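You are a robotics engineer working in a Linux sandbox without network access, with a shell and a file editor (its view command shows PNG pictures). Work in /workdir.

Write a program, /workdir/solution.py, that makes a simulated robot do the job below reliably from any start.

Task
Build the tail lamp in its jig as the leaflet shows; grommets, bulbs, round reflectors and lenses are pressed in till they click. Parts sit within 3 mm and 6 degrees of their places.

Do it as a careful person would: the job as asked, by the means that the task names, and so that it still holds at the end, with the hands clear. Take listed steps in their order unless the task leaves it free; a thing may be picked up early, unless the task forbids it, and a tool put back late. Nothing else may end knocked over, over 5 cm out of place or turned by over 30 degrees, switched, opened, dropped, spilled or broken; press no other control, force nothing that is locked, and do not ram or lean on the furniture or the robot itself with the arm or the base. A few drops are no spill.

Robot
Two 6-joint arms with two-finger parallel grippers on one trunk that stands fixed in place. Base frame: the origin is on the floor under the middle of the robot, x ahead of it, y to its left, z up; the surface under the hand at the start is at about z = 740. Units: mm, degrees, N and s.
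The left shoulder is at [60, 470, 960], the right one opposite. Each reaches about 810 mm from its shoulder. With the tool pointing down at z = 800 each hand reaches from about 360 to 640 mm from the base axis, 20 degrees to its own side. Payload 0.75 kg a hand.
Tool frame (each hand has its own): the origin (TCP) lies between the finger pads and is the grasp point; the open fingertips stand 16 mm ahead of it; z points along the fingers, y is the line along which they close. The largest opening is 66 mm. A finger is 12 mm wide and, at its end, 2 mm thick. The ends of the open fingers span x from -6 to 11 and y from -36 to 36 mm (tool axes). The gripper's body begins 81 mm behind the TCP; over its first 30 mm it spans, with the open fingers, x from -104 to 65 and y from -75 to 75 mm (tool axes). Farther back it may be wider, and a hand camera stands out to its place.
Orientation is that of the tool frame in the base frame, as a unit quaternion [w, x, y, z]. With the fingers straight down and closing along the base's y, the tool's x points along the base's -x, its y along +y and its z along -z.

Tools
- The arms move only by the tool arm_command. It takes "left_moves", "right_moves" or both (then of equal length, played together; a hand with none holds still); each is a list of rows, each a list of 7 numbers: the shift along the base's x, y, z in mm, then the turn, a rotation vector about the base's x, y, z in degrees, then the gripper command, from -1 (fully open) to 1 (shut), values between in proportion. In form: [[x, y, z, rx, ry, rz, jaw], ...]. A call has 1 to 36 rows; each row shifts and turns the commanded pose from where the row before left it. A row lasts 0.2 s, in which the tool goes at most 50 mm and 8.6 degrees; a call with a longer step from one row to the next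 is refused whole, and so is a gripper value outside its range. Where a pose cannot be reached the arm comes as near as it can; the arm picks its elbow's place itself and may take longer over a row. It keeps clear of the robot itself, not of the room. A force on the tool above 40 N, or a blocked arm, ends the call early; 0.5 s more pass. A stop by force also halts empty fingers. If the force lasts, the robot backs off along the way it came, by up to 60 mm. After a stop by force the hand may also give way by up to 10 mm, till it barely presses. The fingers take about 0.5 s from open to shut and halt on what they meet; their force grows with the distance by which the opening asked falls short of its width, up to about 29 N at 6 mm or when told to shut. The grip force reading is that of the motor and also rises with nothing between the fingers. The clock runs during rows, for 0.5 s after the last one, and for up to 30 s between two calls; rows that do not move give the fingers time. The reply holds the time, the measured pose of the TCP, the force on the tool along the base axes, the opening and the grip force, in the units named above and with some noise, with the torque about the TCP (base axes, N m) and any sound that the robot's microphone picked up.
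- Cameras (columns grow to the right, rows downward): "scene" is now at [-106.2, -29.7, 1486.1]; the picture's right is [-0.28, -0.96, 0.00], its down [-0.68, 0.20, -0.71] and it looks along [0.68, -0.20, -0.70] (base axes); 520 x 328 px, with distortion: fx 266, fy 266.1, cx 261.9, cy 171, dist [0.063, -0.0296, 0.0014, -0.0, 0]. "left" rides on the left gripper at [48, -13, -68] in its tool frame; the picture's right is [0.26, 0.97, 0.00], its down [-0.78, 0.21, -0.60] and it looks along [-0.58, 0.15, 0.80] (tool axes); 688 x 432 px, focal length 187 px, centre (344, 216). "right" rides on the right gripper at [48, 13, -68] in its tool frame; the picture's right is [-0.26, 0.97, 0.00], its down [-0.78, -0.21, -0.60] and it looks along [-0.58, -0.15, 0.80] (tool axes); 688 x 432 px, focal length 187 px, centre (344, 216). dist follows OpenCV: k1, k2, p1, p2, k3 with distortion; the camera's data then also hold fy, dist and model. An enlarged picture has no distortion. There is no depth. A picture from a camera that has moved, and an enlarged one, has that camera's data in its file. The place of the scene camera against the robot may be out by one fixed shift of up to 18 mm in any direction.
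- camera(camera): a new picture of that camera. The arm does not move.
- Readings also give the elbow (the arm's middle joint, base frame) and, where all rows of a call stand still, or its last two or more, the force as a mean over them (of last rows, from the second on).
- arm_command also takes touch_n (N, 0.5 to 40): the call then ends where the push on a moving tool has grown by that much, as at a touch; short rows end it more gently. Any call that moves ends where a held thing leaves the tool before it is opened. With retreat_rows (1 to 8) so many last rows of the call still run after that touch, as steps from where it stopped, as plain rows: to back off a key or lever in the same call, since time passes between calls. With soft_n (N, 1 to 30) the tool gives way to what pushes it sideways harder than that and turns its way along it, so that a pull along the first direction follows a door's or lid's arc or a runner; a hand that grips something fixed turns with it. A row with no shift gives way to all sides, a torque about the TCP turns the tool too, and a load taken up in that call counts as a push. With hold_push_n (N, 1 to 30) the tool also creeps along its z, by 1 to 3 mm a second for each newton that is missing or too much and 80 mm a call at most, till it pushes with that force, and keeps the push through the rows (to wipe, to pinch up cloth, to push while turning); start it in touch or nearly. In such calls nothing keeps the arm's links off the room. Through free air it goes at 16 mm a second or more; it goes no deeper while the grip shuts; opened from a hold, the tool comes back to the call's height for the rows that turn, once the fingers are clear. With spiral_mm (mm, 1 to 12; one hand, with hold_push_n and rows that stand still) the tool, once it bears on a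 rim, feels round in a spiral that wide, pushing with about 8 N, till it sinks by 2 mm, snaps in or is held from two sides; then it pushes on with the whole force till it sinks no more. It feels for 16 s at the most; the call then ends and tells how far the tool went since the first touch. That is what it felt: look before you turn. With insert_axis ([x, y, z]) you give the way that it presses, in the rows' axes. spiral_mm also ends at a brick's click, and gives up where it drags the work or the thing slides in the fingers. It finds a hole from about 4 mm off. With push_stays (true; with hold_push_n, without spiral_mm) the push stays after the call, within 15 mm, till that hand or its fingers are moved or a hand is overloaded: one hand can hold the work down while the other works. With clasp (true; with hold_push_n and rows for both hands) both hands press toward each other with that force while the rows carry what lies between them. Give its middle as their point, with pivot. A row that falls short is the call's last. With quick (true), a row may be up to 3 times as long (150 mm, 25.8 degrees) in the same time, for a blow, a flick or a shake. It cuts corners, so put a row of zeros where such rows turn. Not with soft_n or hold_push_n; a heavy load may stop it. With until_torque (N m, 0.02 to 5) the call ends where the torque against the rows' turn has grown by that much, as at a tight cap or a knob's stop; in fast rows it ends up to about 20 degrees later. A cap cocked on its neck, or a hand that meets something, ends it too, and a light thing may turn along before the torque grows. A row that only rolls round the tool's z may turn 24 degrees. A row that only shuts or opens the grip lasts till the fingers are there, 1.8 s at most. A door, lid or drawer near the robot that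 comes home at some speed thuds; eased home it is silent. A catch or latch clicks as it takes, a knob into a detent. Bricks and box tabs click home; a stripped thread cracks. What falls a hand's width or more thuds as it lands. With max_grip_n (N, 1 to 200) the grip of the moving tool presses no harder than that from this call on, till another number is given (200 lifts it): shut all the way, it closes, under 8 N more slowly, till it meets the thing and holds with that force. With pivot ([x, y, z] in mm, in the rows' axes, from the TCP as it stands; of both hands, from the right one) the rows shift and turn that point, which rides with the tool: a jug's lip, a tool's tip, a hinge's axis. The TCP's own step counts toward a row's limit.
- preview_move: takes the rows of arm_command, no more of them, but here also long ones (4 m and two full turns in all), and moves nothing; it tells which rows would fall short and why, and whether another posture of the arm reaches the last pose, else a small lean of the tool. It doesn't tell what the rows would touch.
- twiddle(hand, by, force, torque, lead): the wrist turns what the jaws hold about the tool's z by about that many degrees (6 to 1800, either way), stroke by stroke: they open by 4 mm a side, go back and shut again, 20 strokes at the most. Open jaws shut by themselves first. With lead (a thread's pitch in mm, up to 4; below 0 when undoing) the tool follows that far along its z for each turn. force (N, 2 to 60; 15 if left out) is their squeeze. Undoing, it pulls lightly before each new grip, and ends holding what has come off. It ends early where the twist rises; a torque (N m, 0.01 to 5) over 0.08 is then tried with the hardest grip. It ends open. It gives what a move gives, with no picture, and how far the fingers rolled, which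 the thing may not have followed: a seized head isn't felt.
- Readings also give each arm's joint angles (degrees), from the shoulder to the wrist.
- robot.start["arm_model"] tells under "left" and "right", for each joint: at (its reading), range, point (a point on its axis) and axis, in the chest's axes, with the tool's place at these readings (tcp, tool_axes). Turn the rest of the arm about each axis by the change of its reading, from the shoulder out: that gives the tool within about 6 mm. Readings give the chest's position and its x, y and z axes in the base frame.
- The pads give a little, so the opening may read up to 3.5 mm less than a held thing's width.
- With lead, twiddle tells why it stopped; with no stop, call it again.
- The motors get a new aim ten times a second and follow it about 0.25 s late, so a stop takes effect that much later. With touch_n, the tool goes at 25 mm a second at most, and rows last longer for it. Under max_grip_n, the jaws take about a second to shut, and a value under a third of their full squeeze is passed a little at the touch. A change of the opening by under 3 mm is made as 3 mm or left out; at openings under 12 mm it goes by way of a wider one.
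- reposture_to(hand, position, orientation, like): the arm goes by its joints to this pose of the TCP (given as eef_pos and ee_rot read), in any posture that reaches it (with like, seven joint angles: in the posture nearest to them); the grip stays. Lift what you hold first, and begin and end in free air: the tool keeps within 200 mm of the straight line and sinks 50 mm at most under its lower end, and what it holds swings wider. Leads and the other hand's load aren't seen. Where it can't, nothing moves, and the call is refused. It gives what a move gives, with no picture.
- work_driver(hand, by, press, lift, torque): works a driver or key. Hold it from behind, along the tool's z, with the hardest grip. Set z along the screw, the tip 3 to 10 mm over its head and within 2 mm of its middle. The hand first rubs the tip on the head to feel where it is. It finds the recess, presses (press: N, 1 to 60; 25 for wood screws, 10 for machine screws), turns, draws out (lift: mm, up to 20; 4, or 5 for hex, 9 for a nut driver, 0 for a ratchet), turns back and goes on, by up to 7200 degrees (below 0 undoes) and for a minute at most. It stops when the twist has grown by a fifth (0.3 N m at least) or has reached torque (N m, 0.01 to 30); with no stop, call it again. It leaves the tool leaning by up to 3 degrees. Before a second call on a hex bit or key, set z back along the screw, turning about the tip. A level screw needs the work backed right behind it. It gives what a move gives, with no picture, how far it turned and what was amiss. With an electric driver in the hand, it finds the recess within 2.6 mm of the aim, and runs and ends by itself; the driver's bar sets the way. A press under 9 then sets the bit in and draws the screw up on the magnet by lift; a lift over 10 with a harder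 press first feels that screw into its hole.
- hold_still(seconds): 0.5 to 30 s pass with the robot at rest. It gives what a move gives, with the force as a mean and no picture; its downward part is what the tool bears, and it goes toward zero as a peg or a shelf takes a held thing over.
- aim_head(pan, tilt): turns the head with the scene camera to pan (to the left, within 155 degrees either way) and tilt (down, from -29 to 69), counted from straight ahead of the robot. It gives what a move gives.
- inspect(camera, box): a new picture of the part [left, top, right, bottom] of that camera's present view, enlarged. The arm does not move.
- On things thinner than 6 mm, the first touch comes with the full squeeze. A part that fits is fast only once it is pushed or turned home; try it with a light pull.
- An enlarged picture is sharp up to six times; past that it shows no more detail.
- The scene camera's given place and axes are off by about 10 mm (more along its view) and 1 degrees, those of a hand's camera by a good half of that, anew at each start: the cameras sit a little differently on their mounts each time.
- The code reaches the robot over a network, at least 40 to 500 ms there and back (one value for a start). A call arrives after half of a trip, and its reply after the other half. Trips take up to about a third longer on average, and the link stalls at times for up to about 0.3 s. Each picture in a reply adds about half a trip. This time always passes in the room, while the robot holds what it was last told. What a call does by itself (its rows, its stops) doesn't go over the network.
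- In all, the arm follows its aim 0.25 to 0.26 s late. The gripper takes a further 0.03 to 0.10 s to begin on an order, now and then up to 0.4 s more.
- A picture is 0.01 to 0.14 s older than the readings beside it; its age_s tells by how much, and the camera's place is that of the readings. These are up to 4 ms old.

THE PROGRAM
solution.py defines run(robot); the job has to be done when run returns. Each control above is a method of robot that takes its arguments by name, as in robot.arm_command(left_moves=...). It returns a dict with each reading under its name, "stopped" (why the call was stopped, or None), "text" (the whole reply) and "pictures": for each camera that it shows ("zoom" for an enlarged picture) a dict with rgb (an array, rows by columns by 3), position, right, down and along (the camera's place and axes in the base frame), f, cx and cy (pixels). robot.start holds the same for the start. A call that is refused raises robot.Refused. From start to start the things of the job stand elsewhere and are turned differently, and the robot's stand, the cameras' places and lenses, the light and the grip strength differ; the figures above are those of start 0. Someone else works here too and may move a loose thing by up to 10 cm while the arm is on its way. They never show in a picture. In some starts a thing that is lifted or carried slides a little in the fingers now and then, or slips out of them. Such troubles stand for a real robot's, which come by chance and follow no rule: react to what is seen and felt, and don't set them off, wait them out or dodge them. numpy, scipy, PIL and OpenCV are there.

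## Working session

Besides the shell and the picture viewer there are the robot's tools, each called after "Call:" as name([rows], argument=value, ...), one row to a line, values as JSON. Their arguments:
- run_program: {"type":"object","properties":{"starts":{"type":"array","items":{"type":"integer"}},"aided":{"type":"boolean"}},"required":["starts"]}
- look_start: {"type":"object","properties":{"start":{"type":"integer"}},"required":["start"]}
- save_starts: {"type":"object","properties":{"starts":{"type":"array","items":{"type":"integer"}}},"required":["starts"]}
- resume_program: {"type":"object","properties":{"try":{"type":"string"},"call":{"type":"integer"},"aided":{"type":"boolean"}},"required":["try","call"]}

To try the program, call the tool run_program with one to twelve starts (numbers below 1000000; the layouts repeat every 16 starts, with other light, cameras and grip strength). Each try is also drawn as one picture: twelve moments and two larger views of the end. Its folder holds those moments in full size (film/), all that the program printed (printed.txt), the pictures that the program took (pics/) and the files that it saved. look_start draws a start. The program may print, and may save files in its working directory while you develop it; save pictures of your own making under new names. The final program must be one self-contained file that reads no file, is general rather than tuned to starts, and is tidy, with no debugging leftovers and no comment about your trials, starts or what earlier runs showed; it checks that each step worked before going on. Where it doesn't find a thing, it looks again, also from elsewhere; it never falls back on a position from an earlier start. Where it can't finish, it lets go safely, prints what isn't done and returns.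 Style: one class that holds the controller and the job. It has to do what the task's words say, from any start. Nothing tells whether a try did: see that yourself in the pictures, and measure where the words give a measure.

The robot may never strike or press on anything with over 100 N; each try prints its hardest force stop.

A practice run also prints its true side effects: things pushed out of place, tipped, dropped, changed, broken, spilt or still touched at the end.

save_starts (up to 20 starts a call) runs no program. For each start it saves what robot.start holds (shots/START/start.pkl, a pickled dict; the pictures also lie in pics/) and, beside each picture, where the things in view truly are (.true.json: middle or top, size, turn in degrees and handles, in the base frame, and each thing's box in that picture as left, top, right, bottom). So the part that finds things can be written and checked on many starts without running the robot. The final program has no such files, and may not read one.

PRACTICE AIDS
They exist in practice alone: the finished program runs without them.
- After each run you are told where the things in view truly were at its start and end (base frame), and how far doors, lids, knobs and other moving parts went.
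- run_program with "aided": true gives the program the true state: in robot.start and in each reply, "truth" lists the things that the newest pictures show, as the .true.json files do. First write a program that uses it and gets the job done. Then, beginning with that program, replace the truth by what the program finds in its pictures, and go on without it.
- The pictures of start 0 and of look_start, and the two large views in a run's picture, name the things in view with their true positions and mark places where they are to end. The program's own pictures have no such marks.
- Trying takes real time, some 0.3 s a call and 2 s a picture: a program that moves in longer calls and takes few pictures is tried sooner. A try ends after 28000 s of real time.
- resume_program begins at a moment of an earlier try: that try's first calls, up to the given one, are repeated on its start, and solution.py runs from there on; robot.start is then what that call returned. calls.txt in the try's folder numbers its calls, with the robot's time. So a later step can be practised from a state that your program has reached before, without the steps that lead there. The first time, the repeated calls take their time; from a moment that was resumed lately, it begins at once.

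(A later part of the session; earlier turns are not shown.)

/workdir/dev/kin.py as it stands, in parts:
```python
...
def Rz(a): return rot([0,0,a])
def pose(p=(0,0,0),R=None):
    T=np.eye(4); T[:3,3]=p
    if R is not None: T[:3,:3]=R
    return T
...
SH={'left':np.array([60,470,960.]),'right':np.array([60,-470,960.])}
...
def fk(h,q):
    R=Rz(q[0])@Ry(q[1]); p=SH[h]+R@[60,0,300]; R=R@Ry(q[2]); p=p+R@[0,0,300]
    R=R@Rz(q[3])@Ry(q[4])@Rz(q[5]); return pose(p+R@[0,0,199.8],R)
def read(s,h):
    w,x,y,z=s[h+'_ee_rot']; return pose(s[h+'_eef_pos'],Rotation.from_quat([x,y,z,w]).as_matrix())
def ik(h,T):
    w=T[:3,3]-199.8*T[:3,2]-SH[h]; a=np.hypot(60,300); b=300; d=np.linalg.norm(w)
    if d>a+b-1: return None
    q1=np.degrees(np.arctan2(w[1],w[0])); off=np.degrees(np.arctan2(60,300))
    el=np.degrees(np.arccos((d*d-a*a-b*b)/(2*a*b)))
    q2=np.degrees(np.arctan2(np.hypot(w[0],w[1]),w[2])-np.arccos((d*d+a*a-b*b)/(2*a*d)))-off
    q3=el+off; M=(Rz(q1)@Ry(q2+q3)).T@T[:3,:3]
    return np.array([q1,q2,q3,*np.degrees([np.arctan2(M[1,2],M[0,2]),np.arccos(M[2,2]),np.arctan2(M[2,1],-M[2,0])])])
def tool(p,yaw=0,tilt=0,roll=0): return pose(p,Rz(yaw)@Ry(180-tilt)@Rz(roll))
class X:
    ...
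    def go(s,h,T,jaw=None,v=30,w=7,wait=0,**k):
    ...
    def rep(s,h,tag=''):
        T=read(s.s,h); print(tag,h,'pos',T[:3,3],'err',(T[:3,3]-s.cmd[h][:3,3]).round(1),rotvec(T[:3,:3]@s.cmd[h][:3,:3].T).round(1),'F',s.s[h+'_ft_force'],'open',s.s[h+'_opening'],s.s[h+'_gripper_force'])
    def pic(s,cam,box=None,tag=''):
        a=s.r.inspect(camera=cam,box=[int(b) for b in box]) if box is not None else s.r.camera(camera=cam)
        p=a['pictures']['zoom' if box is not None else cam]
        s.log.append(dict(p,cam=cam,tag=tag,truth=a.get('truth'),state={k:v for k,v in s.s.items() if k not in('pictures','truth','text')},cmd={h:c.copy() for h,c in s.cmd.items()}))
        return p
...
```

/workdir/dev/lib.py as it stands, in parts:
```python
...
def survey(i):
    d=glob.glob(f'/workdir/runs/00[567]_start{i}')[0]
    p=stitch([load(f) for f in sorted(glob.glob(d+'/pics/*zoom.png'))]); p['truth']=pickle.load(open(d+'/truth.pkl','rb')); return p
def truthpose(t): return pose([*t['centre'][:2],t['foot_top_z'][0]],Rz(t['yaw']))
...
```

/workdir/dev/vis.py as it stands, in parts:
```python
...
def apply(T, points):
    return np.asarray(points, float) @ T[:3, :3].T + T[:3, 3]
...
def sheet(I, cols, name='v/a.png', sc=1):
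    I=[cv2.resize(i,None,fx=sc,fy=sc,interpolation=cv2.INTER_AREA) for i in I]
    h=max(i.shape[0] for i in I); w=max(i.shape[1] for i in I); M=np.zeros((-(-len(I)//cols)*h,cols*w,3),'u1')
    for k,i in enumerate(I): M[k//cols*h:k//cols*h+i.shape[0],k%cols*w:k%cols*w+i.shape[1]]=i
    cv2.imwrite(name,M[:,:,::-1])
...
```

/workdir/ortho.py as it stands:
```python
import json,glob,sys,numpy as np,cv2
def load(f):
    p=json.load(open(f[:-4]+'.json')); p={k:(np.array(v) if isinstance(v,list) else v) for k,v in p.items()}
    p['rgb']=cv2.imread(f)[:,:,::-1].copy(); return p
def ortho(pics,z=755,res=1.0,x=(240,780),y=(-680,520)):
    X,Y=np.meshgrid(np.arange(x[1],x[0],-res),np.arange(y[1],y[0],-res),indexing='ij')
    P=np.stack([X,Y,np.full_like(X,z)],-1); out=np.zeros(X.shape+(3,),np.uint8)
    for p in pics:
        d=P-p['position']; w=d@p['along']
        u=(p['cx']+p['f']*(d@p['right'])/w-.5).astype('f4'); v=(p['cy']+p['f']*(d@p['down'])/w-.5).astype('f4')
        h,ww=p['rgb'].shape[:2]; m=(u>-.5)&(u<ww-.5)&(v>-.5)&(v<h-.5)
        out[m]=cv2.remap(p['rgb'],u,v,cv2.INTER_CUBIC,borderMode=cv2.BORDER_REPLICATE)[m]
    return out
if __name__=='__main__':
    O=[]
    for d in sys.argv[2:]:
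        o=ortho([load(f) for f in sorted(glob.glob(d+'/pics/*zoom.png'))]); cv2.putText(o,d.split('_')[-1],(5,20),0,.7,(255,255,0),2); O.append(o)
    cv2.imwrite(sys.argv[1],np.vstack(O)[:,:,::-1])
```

View /workdir/v/s0.png

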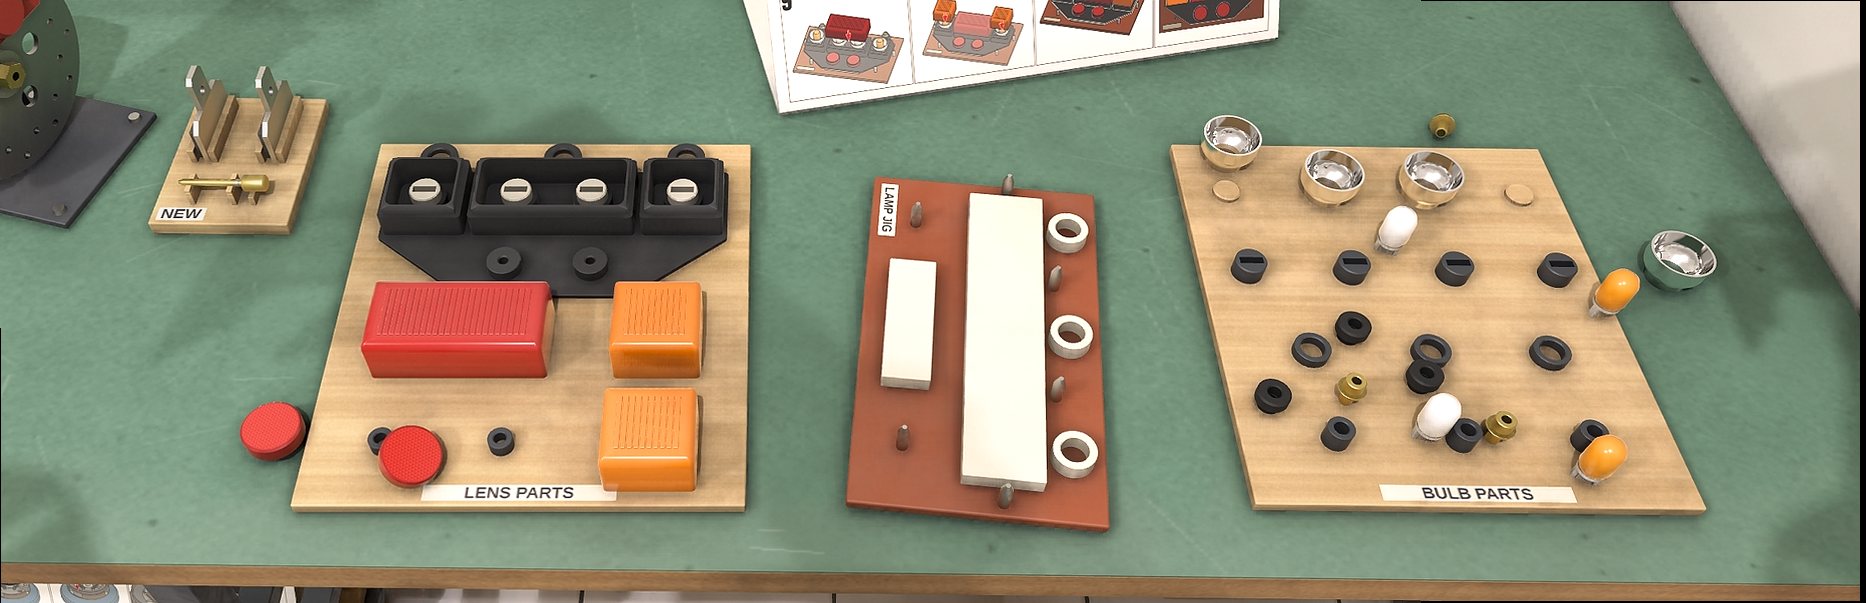

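View /workdir/v/s3.png

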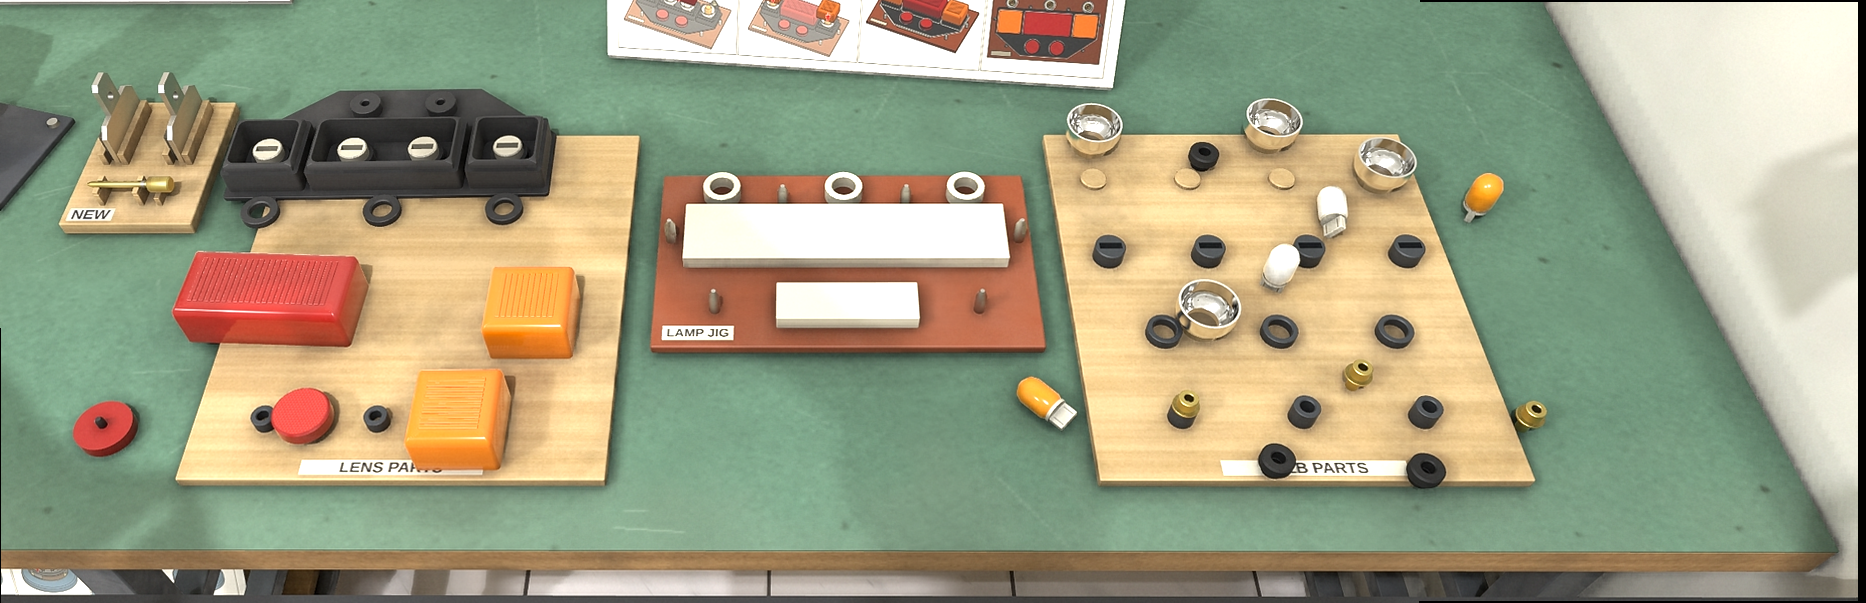

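```bash
cd /workdir && cat > dev/t2.py <<'E'
exec(open('dev/lib.py').read())
def need(h,P):
    az=np.degrees(np.arctan2(*(P-SH[h])[1::-1]))
    for t in range(0,90):
        q=ik(h,tool(P,az,t))
        if q is not None and q[2]>30: return t
    return 99
for i in range(16):
    d=glob.glob(f'/workdir/runs/00[567]_start{i}')[0]; tr=pickle.load(open(d+'/truth.pkl','rb'))
    j=[t for t in tr if t['name']=='lamp jig'][0]; W=truthpose(j)@pose([0,15,0])
    W=pose([*j['centre'][:2],740],Rz(j['yaw']))@pose([0,15,0])
    ears=[need('right',apply(W,[x,44,60])) for x in(-92,0,92)]; so=[need('right',apply(W,[x,0,85])) for x in(-92,-27,27,92)]
    le=[need('left',apply(W,[x,0,85])) for x in(-92,0,92)]; re=[need('left',apply(W,[x,-58,55])) for x in(-30,30)]
    pk=[(t['name'][:1]+t['name'].split()[-1][:3],need('left' if t['centre'][1]>j['centre'][1] else 'right',np.array(t['centre'])+[0,0,25])) for t in tr if any(k in t['name'] for k in('housing','bowl','bulb','collar','lens'))]
    print(i,j['centre'][:2],j['yaw'],'ears',ears,'sock',so,'lens',le,'refl',re,[p for p in pk if p[1]>5])
E
python3 dev/t2.py
```

```text
0 [422.0, -130.0] 174.0 ears [0, 0, 0] sock [0, 0, 0, 0] lens [61, 36, 20] refl [27, 15] []
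1 [580.0, -30.0] -90.0 ears [99, 41, 24] sock [52, 35, 24, 13] lens [23, 43, 99] refl [22, 36] [('rbow', 29), ('rbow', 23)]
2 [420.0, -86.0] -4.0 ears [0, 0, 10] sock [0, 0, 0, 2] lens [2, 17, 35] refl [25, 36] []
3 [480.0, -30.0] -90.0 ears [37, 16, 0] sock [28, 13, 2, 0] lens [1, 20, 44] refl [2, 16] []
4 [571.0, -12.0] -14.0 ears [29, 44, 99] sock [17, 27, 36, 52] lens [7, 30, 66] refl [31, 51] [('rbow', 34), ('rbow', 24)]
5 [511.0, 30.0] 179.0 ears [31, 10, 0] sock [41, 25, 15, 3] lens [35, 14, 0] refl [8, 0] []
6 [480.0, -30.0] -90.0 ears [37, 16, 0] sock [28, 13, 2, 0] lens [1, 20, 44] refl [2, 16] []
7 [515.0, -67.0] 175.0 ears [12, 0, 0] sock [21, 7, 0, 0] lens [70, 36, 17] refl [30, 16] []
8 [428.0, -162.0] -13.0 ears [0, 0, 0] sock [0, 0, 0, 0] lens [19, 38, 99] refl [48, 99] []
9 [500.0, -48.0] -1.0 ears [0, 17, 37] sock [0, 3, 13, 28] lens [5, 22, 43] refl [29, 43] []
10 [437.0, -50.0] -1.0 ears [0, 4, 22] sock [0, 0, 0, 13] lens [0, 11, 29] refl [19, 29] []
11 [544.0, -31.0] 171.0 ears [23, 4, 0] sock [33, 19, 9, 0] lens [69, 33, 12] refl [30, 15] [('lhou', 12), ('rbow', 27)]
12 [453.0, -97.0] -168.0 ears [1, 0, 0] sock [7, 0, 0, 0] lens [47, 33, 24] refl [20, 13] []
13 [525.0, -84.0] 177.0 ears [13, 0, 0] sock [21, 6, 0, 0] lens [99, 44, 24] refl [36, 22] []
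14 [490.0, -106.0] 13.0 ears [0, 0, 23] sock [0, 0, 0, 17] lens [23, 33, 49] refl [49, 63] [('lhou', 6)]
15 [507.0, -111.0] 8.0 ears [0, 3, 26] sock [0, 0, 3, 20] lens [25, 38, 61] refl [54, 99] []
```

```bash
cd /workdir && cat > dev/e5.py <<'E'
def run(robot):
    x=X(robot); h='right'; np.set_printoptions(precision=2,suppress=True,linewidth=170)
    off=np.array([-0.85,-0.12,0.28,1.32,0.6,3.98])
    C=lambda T: fk(h,ik(h,pose([-2,-1.3,2])@T)-off)
    x.go('left',tool([300,450,1020])); D=[]
    def rec(tag): D.append((tag,x.cmd[h].copy(),{k:v for k,v in x.s.items() if k not in('truth','pictures','text')})); x.rep(h,tag)
    def servo(T,**k):
        x.go(h,T,**k)
        for i in range(2): x.go(h,fk(h,ik(h,x.cmd[h])+.8*(ik(h,T)-ik(h,read(x.s,h)))))
    W=pose([422,-130,740],Rz(174))@pose([0,15,0])
    P=apply(W,[22,0,36])
    x.go(h,C(tool(P+[0,0,60],-6,0)),jaw=-1)
    servo(C(tool(P+[0,0,8],-6,0))); T=C(tool(P+[0,0,-8],-6,0)); servo(T,v=5); rec('grasp'); x.pic(h)
    T=x.cmd[h]; x.go(h,T,jaw=1,wait=3); rec('closed'); print(x.s['text'])
    for d in ([0,10,0],[0,20,0],[0,40,0],[0,70,0],[0,70,15],[0,70,30],[0,70,50]):
        x.go(h,pose(d)@T,v=5,wait=3); rec('drag')
    x.pic(h); x.pic('scene',[200,160,360,260])
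    x.go(h,pose([0,60,0])@T,v=5,wait=3); x.go(h,pose([30,60,0])@T@pose(R=Rz(-10)),v=5,w=3,wait=3); rec('turn'); x.go(h,x.cmd[h],jaw=-1,wait=3);  x.go(h,pose([0,60,100])@T)
E
cat dev/kin.py dev/e5.py > solution.py
```

```text
(no output)
```

Call:
run_program(starts=[0], aided=true)

```text
start 0: the program crashed; ended at 4 s after 1 calls; force stops 0; side effects: none; picture: runs/012_start0/film.png
truly, at the start (base frame, mm): lamp jig middle [422.0, -130.0, 756.0], turned 174.0 degrees; lamp housing middle [520.0, 169.0, 764.0], turned -89.0 degrees; reflector bowl middle [589.0, -327.0, 762.0], turned 82.0 degrees; reflector bowl middle [555.0, -394.0, 762.0], turned -90.0 degrees; reflector bowl middle [555.0, -466.0, 762.0], turned -90.0 degrees; reflector bowl middle [487.0, -624.0, 753.0], turned -118.0 degrees; steel collar middle [372.0, -364.0, 761.0], turned 92.0 degrees; steel collar middle [344.0, -451.0, 761.0], turned 167.0 degrees; steel collar middle [627.0, -503.0, 749.0], turned 110.0 degrees; amber bulb middle [316.0, -500.0, 770.0], turned -118.0 degrees; white bulb middle [501.0, -425.0, 770.0], turned -114.0 degrees; white bulb middle [345.0, -408.0, 770.0], turned 80.0 degrees; amber bulb middle [447.0, -558.0, 770.0], turned -76.0 degrees; amber lens middle [412.0, 87.0, 767.0], turned -89.0 degrees; red lens middle [410.0, 217.0, 767.0], turned -89.0 degrees; amber lens middle [327.0, 86.0, 767.0], turned -89.0 degrees
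truly, at the end (base frame, mm): lamp jig middle [422.0, -130.0, 756.0], turned 174.0 degrees; lamp housing middle [520.0, 169.0, 764.0], turned -89.0 degrees; reflector bowl middle [589.0, -327.0, 762.0], turned 82.0 degrees; reflector bowl middle [555.0, -394.0, 762.0], turned -90.0 degrees; reflector bowl middle [555.0, -466.0, 762.0], turned -90.0 degrees; reflector bowl middle [487.0, -624.0, 753.0], turned -118.0 degrees; steel collar middle [372.0, -364.0, 761.0], turned 92.0 degrees; steel collar middle [344.0, -451.0, 761.0], turned 167.0 degrees; steel collar middle [627.0, -503.0, 749.0], turned 110.0 degrees; amber bulb middle [316.0, -500.0, 770.0], turned -118.0 degrees; white bulb middle [501.0, -425.0, 770.0], turned -114.0 degrees; white bulb middle [345.0, -408.0, 770.0], turned 80.0 degrees; amber bulb middle [447.0, -558.0, 770.0], turned -76.0 degrees; amber lens middle [412.0, 87.0, 767.0], turned -89.0 degrees; red lens middle [410.0, 217.0, 767.0], turned -89.0 degrees; amber lens middle [327.0, 86.0, 767.0], turned -89.0 degrees
Traceback (most recent call last):
  File "solution.py", line 76, in run
    P=apply(W,[22,0,36])
      ^^^^^
NameError: name 'apply' is not defined
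```

```bash
cd /workdir && cat dev/kin.py dev/vis.py dev/e5.py > solution.py
```

```text
(no output)
```

Call:
run_program(starts=[0], aided=true)

```text
start 0: the program ran to its end; ended at 40 s after 23 calls; force stops 2, the hardest at 40 N; side effects: none; picture: runs/013_start0/film.png
truly, at the start (base frame, mm): lamp jig middle [422.0, -130.0, 756.0], turned 174.0 degrees; lamp housing middle [520.0, 169.0, 764.0], turned -89.0 degrees; reflector bowl middle [589.0, -327.0, 762.0], turned 82.0 degrees; reflector bowl middle [555.0, -394.0, 762.0], turned -90.0 degrees; reflector bowl middle [555.0, -466.0, 762.0], turned -90.0 degrees; reflector bowl middle [487.0, -624.0, 753.0], turned -118.0 degrees; steel collar middle [372.0, -364.0, 761.0], turned 92.0 degrees; steel collar middle [344.0, -451.0, 761.0], turned 167.0 degrees; steel collar middle [627.0, -503.0, 749.0], turned 110.0 degrees; amber bulb middle [316.0, -500.0, 770.0], turned -118.0 degrees; white bulb middle [501.0, -425.0, 770.0], turned -114.0 degrees; white bulb middle [345.0, -408.0, 770.0], turned 80.0 degrees; amber bulb middle [447.0, -558.0, 770.0], turned -76.0 degrees; amber lens middle [412.0, 87.0, 767.0], turned -89.0 degrees; red lens middle [410.0, 217.0, 767.0], turned -89.0 degrees; amber lens middle [327.0, 86.0, 767.0], turned -89.0 degrees
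truly, at the end (base frame, mm): lamp jig middle [433.0, -77.0, 756.0], turned 175.0 degrees; lamp housing middle [520.0, 169.0, 764.0], turned -89.0 degrees; reflector bowl middle [589.0, -327.0, 762.0], turned 82.0 degrees; reflector bowl middle [555.0, -394.0, 762.0], turned -90.0 degrees; reflector bowl middle [487.0, -624.0, 753.0], turned -118.0 degrees; steel collar middle [372.0, -364.0, 761.0], turned 92.0 degrees; steel collar middle [344.0, -451.0, 761.0], turned 167.0 degrees; steel collar middle [627.0, -503.0, 749.0], turned 110.0 degrees; amber bulb middle [316.0, -500.0, 770.0], turned -118.0 degrees; white bulb middle [501.0, -425.0, 770.0], turned -114.0 degrees; white bulb middle [345.0, -408.0, 770.0], turned 80.0 degrees; amber bulb middle [447.0, -558.0, 770.0], turned -76.0 degrees; amber lens middle [412.0, 87.0, 767.0], turned -89.0 degrees; red lens middle [410.0, 217.0, 767.0], turned -89.0 degrees; amber lens middle [327.0, 86.0, 767.0], turned -89.0 degrees; round reflector middle [337.0, 327.0, 749.0], turned -64.0 degrees
grasp right pos [ 394.5 -141.   768. ] err [-2.4 -5.1 -3.5] [-0.6 -0.3  0. ] F [-4.2, -3.9, 0.4] open 66.0 0.0
closed right pos [ 394.8 -137.8  767.7] err [-2.1 -1.9 -3.8] [-0.5 -0.2  0.1] F [-4.7, -4.9, -0.3] open 52.0 28.8
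clock: 15.6
left_eef_pos: [299.7, 448.4, 1028.2]
left_ee_rot: [-0.003, -0.002, 1.0, -0.01]
left_ft_force: [2.5, -0.7, -0.7]
left_mean force: [2.25, -0.32, 0.44]
left_moment: [0.02, -0.05, 0.04]
left_opening: 66.0
left_gripper_force: 0.0
left_joint angles: [4.2, -21.8, 0.0, 118.1, 1.2, 84.1, 4.2]
left_elbow: [3.9, 474.0, 1261.1]
right_eef_pos: [394.8, -137.8, 767.7]
right_ee_rot: [0.008, 0.004, 1.0, -0.003]
right_ft_force: [-4.7, -4.9, -0.3]
right_mean force: [-3.95, -4.4, 0.12]
right_moment: [1.56, -0.36, 0.2]
right_opening: 52.0
right_gripper_force: 28.8
right_joint angles: [45.1, 39.2, 0.0, 89.4, -1.1, 51.0, 46.3]
right_elbow: [226.1, -302.7, 1155.1]
right joints allow a turn about the tool's z of: [130.0, -220.0]
chest position: [0.0, -0.0, 960.0]
chest axes: [[1.0, 0.0, 0.0], [0.0, 1.0, 0.0001], [0.0, -0.0001, 1.0]]
head pan, tilt: [-16.4, 44.8]
drag right pos [ 395.3 -137.5  767.5] err [ -1.6 -11.6  -4. ] [-1.4  0.6 -0.1] F [-9.7, -15.0, 5.0] open 52.0 29.3
drag right pos [ 395.8 -137.2  768.1] err [ -1.1 -21.3  -3.4] [-2.5  1.6 -0.2] F [-17.9, -24.4, 14.4] open 52.2 29.0
STOP stopped in row 3 (right hand): the force on the tool passed its limit at 40 N (the readings are from after the stop); the commanded pose is now the measured one
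drag right pos [ 396.  -137.   768.6] err [0. 0. 0.] [0. 0. 0.] F [2.5, 3.2, 6.1] open 52.5 28.8
STOP stopped in row 8 (right hand): the force on the tool passed its limit at 40 N (the readings are from after the stop); the commanded pose is now the measured one
drag right pos [ 398.4 -132.8  769.2] err [0. 0. 0.] [0. 0. 0.] F [5.5, 5.8, 2.1] open 52.5 28.7
drag right pos [ 406.9 -107.7  770.7] err [ 10.  -41.8 -15.8] [-4.6  2.5 -2.7] F [-10.8, -23.9, -1.8] open 52.5 28.8
drag right pos [400.4 -94.1 772.2] err [  3.5 -28.2 -29.3] [-3.5  2.2 -2.5] F [-4.3, -11.1, -21.3] open 52.2 29.1
drag right pos [398.2 -93.4 777.2] err [  1.3 -27.5 -44.3] [-4.4  2.9 -2. ] F [2.5, -3.2, -27.1] open 52.2 29.2
turn right pos [408.1 -84.8 769.1] err [-18.8  -8.9  -2.4] [-2.2  3.2 -2.5] F [-25.0, -21.3, 13.2] open 54.0 28.5
```

```bash
cd /workdir
cat > dev/t2.py <<'E'
exec(open('dev/lib.py').read())
def need(h,P):
    az=np.degrees(np.arctan2(*(P-SH[h])[1::-1]))
    for t in range(0,90):
        T=tool(P,az,t)@pose([0,0,-11])
        q=ik(h,T)
        if q is not None and q[2]>35: return t
    return 99
def both(P): a,b=need('left',P),need('right',P); return 'L%d'%a if a<b else 'R%d'%b
for i in range(16):
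    d=glob.glob(f'/workdir/runs/00[567]_start{i}')[0]; tr=pickle.load(open(d+'/truth.pkl','rb'))
    j=[t for t in tr if t['name']=='lamp jig'][0]
    W=pose([*j['centre'][:2],740],Rz(j['yaw']))@pose([0,15,0])
    print(i,'ears',*[both(apply(W,[x,44,55])) for x in(-92,0,92)],'sock',*[both(apply(W,[x,0,75])) for x in(-92,-27,27,92)],'refl',*[both(apply(W,[x,-58,50])) for x in(-30,30)],'housing',need('left',apply(W,[0,0,60])))
E
python3 dev/t2.py; python3 - <<'E'
import os; os.chdir('/workdir')
exec(open('dev/lib.py').read())
O=[]
for i in (1,4,8,11,13,14,15,12):
    o=ortho([survey(i)],res=1.25); cv2.putText(o,str(i),(5,20),0,.7,(255,255,0),2); O.append(o)
sheet(O,2)
E
```

```text
0 ears R0 R0 R0 sock R0 R0 R0 R0 refl R0 R0 housing 35
1 ears L34 R40 R24 sock L23 R34 R24 R14 refl R22 R11 housing 42
2 ears R0 R0 R11 sock R0 R0 R0 R3 refl R0 R0 housing 17
3 ears L11 R17 R1 sock L2 R14 R3 R0 refl R3 R0 housing 20
4 ears L1 L24 L53 sock L8 L23 R36 R50 refl R12 R22 housing 30
5 ears R30 R11 R0 sock L34 L20 L9 L0 refl L9 L0 housing 14
6 ears L11 R17 R1 sock L2 R14 R3 R0 refl R3 R0 housing 20
7 ears R13 R0 R0 sock R21 R8 R0 R0 refl R19 R8 housing 36
8 ears R0 R0 R0 sock R0 R0 R0 R0 refl R0 R0 housing 38
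9 ears L0 L13 L32 sock R0 R4 R14 R28 refl R0 R4 housing 22
10 ears R0 L2 L19 sock R0 R0 R2 R14 refl R0 R0 housing 11
11 ears R23 R5 R0 sock R33 R20 R10 R0 refl L30 L16 housing 33
12 ears R2 R0 R0 sock R8 R0 R0 R0 refl R0 R0 housing 32
13 ears R14 R0 R0 sock R21 R7 R0 R0 refl R18 R6 housing 43
14 ears R0 R1 R23 sock R0 R0 R2 R18 refl R0 R0 housing 33
15 ears R0 R4 R26 sock R0 R0 R5 R20 refl R0 R0 housing 38
```

View /workdir/v/a.png

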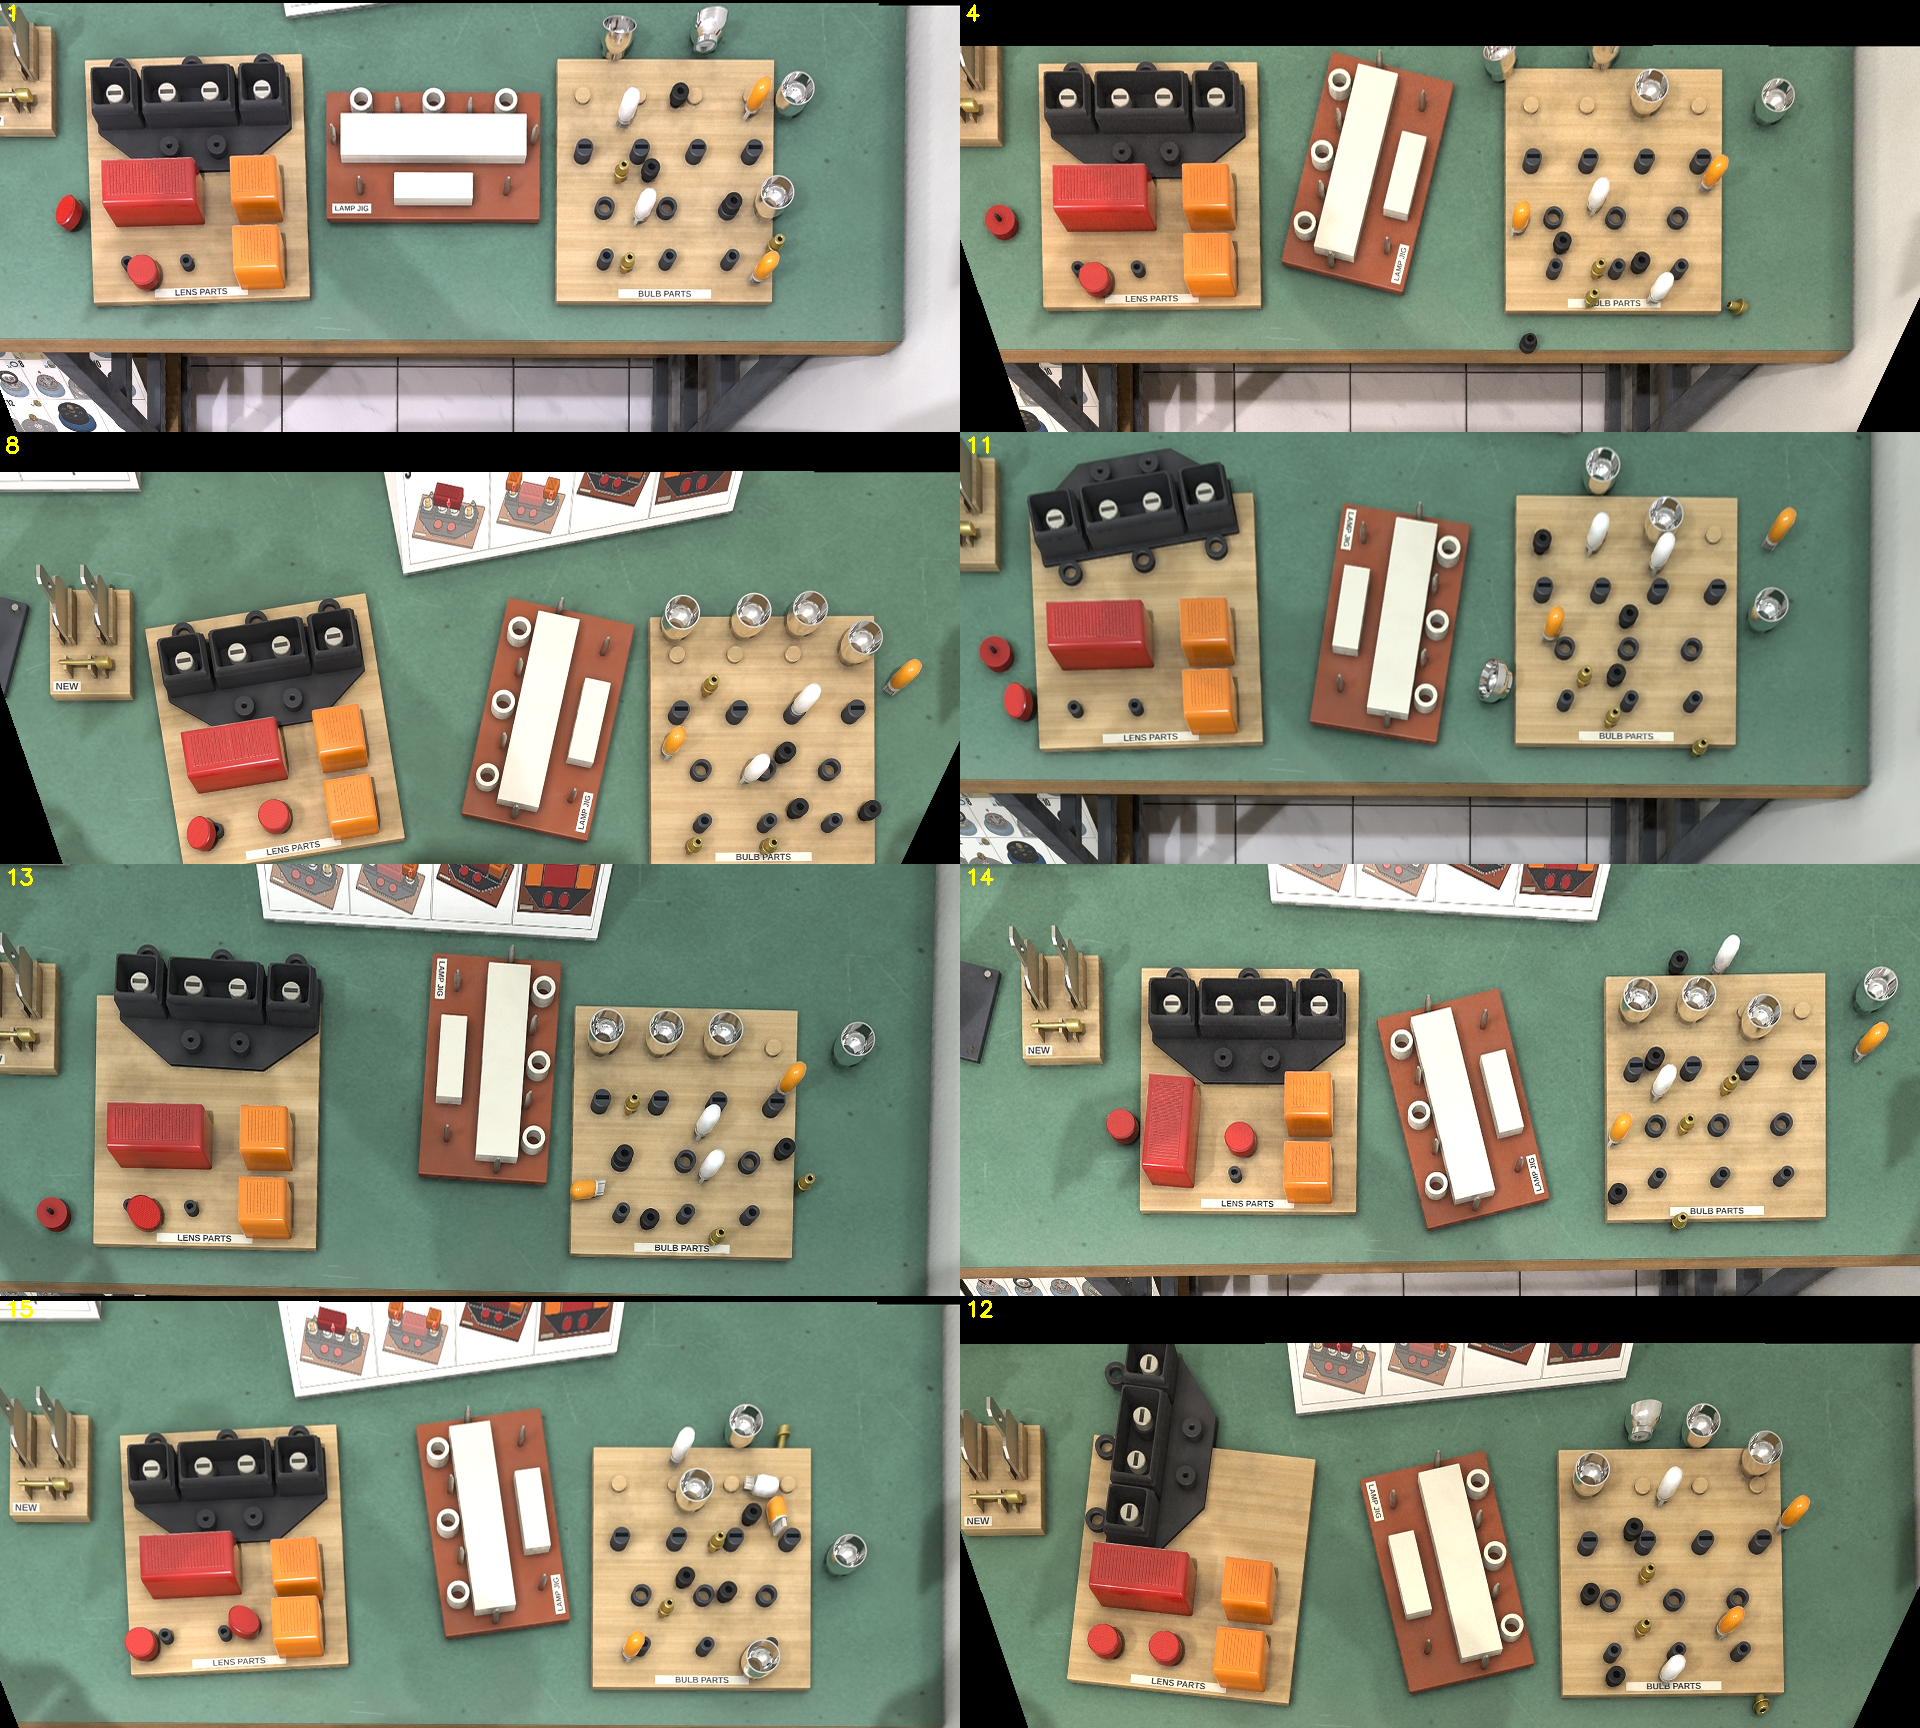

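```bash
cd /workdir && cat dev/e3.py && python3 - <<'E'
import os; os.chdir('/workdir')
exec(open('dev/lib.py').read())
D=pickle.load(open('runs/010_start0/D.pkl','rb')); print(len(D))
last=None
for d in D[:46]:
    tag,c,s=d[:3]; q=ik('right',read(s,'right')); qc=ik('right',c)
    print(tag,s['clock'],q-qc, '' if last is None else q-last); last=q
E
```

```text
def run(robot):
    x=X(robot); h='right'; np.set_printoptions(precision=2,suppress=True,linewidth=170)
    x.go('left',tool([300,450,1020]))
    T0=tool([440,-130,850],40,15); x.go(h,T0); D=[]
    def rec(tag): D.append((tag,x.cmd[h].copy(),{k:v for k,v in x.s.items() if k not in('truth','pictures','text')}))
    rec('arrive')
    for k in range(6): x.s=robot.hold_still(seconds=.5*(1+k)); rec('hold')
    for k in range(4): x.go(h,T0); rec('zero')
    q0=ik(h,T0); E=inv(fk(h,q0))@T0
    for a in list(np.arange(.2,1.7,.2))+list(np.arange(1.4,-1.7,-.2))+list(np.arange(-1.2,.1,.4)):
        x.go(h,fk(h,q0+a)@E); rec('step')
    rs=np.random.RandomState(0)
    for k in range(24):
        T=tool(np.array([440,-200,880])+rs.uniform(-1,1,3)*[70,70,40],rs.uniform(0,70),rs.uniform(0,30)); x.go(h,T); rec('big')
        x.go(h,T); rec('big0')
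    pickle.dump(D,open('D.pkl','wb'))
87
arrive 7.3 [-0.39 -0.58  1.69  0.24 -0.48  0.27] 
hold 8.5 [-0.38 -0.28  1.28  0.26 -0.37  0.11] [ 0.    0.3  -0.41  0.03  0.1  -0.16]
hold 10.2 [-0.36 -0.29  1.3   0.19 -0.48  0.17] [ 0.02 -0.01  0.02 -0.07 -0.11  0.06]
hold 12.4 [-0.34 -0.26  1.22  0.19 -0.44  0.19] [ 0.02  0.03 -0.08 -0.01  0.05  0.02]
hold 15.2 [-0.31 -0.33  1.29  0.12 -0.55  0.27] [ 0.03 -0.07  0.07 -0.07 -0.11  0.07]
hold 18.4 [-0.29 -0.27  1.17  0.11 -0.48  0.29] [ 0.02  0.06 -0.12 -0.01  0.07  0.02]
hold 22.1 [-0.29 -0.21  1.09  0.11 -0.46  0.29] [ 0.    0.06 -0.08 -0.    0.02  0.  ]
zero 23.0 [-0.28 -0.19  1.08  0.1  -0.46  0.31] [ 0.01  0.02 -0.01 -0.   -0.01  0.01]
zero 23.9 [-0.33 -0.21  1.11  0.3  -0.54 -0.01] [-0.04 -0.01  0.03  0.19 -0.07 -0.31]
zero 24.8 [-0.34 -0.19  1.09  0.3  -0.53 -0.02] [-0.01  0.01 -0.02  0.    0.01 -0.01]
zero 25.7 [-0.28 -0.16  1.03  0.13 -0.45  0.14] [ 0.06  0.03 -0.06 -0.17  0.08  0.16]
step 26.6 [-0.29 -0.27  0.86 -0.27 -0.46  0.04] [ 0.19  0.09  0.03 -0.2   0.19  0.1 ]
step 27.5 [-0.4  -0.26  0.68 -0.24 -0.48 -0.32] [ 0.09  0.22  0.02  0.23  0.19 -0.16]
step 28.4 [-0.37 -0.35  0.51 -0.38 -0.61 -0.43] [0.24 0.11 0.03 0.06 0.07 0.09]
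step 29.3 [-0.4  -0.25  0.28 -0.11 -0.63 -0.25] [ 0.16  0.3  -0.03  0.47  0.18  0.38]
step 30.2 [-0.22 -0.22  0.44 -0.19 -0.73 -0.21] [0.38 0.23 0.36 0.12 0.09 0.24]
step 31.2 [-0.32 -0.26  0.51 -0.23 -0.68 -0.15] [0.1  0.15 0.27 0.16 0.25 0.26]
step 32.1 [-0.45 -0.34  0.67 -0.01 -0.88 -0.4 ] [ 0.07  0.12  0.36  0.42  0.   -0.05]
step 33.0 [-0.33 -0.34  0.51 -0.27 -0.71 -0.25] [ 0.31  0.2   0.04 -0.06  0.37  0.35]
step 33.9 [-0.09 -0.15  0.85 -0.04 -0.53  0.12] [ 0.05 -0.01  0.14  0.03 -0.02  0.17]
step 34.8 [ 0.06  0.05  1.07  0.26 -0.5   0.17] [-0.05 -0.01  0.01  0.1  -0.17 -0.16]
step 35.8 [ 0.14  0.29  0.94 -0.11 -0.18  0.4 ] [-0.12  0.04 -0.33 -0.57  0.12  0.03]
step 36.7 [ 0.14  0.46  1.11 -0.04 -0.61  0.18] [-0.21 -0.03 -0.03 -0.14 -0.63 -0.41]
step 37.6 [ 0.19  0.69  1.22 -0.05 -0.41  0.61] [-0.15  0.03 -0.09 -0.2   0.    0.23]
step 38.7 [ 0.04  0.83  1.13  0.37 -0.38 -0.18] [-0.35 -0.06 -0.29  0.22 -0.17 -1.  ]
step 39.6 [ 0.17  1.03  1.13  0.14 -0.56 -0.19] [-0.08 -0.   -0.21 -0.44 -0.39 -0.2 ]
step 40.5 [ 0.24  1.05  1.24 -0.18 -0.44  0.32] [-0.13 -0.18 -0.09 -0.52 -0.07  0.31]
step 41.4 [ 0.03  1.18  1.09  0.15 -0.69  0.14] [-0.4  -0.07 -0.35  0.14 -0.46 -0.38]
step 42.3 [ 0.24  1.31  1.13 -0.18 -0.35  0.42] [ 0.01 -0.08 -0.16 -0.53  0.15  0.08]
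step 43.2 [-0.01  1.27  0.96  0.28 -0.32 -0.04] [-0.45 -0.23 -0.37  0.26 -0.18 -0.66]
step 44.1 [ 0.13  1.37  0.91  0.06 -0.27  0.32] [-0.06 -0.1  -0.25 -0.42 -0.15  0.16]
step 45.0 [ 0.    1.34  1.03  0.44 -0.5  -0.42] [-0.33 -0.23 -0.09  0.17 -0.42 -0.95]
step 46.0 [ 0.19  1.3   1.12  0.2  -0.44 -0.01] [-0.01 -0.25 -0.11 -0.43 -0.14  0.22]
step 47.0 [ 0.14  1.45  0.89  0.28 -0.2   0.02] [-0.25 -0.04 -0.42 -0.12  0.04 -0.17]
step 47.9 [ 0.1   1.34  1.03  0.09 -0.24  0.19] [-0.24 -0.32 -0.06 -0.39 -0.24 -0.03]
step 48.8 [-0.27  0.96  0.52  0.05 -0.42 -0.17] [ 0.02  0.03 -0.11  0.37  0.22  0.05]
step 49.7 [-0.46  0.53  0.25  0.16 -0.45 -0.63] [ 0.21 -0.04  0.13  0.5   0.38 -0.06]
step 50.6 [-0.48  0.12  0.22  0.08 -0.49 -0.44] [ 0.39 -0.    0.37  0.32  0.36  0.59]
step 51.5 [-0.38 -0.31  0.53 -0.24 -0.77 -0.5 ] [ 0.5  -0.04  0.71  0.09  0.12  0.34]
big 52.6 [ 0.15  1.22  0.35 -0.4  -0.8   0.73] [-3.73 -4.13  0.8   0.68  6.93 -1.68]
big0 53.5 [ 0.16  1.06  0.55 -0.4  -0.85  0.74] [ 0.01 -0.16  0.2  -0.   -0.04  0.02]
big 55.2 [-0.16  1.36  0.81  0.44 -0.13  0.05] [ -7.87  -1.49  -1.84   8.78   8.35 -41.02]
big0 56.1 [-0.19  1.36  0.72  0.58 -0.01 -0.18] [-0.02  0.   -0.1   0.14  0.12 -0.23]
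big 57.2 [-0.51 -0.24  1.14  0.88 -0.33 -0.96] [  2.07   9.2  -13.16  -6.53   9.62   7.39]
big0 58.1 [-0.49 -0.13  0.9   0.76 -0.21 -0.9 ] [ 0.01  0.11 -0.24 -0.12  0.12  0.06]
big 59.8 [-0.16  1.1  -0.62  0.55  0.57 -0.5 ] [ -6.45 -31.75  48.4   21.2  -35.56 -12.36]
```

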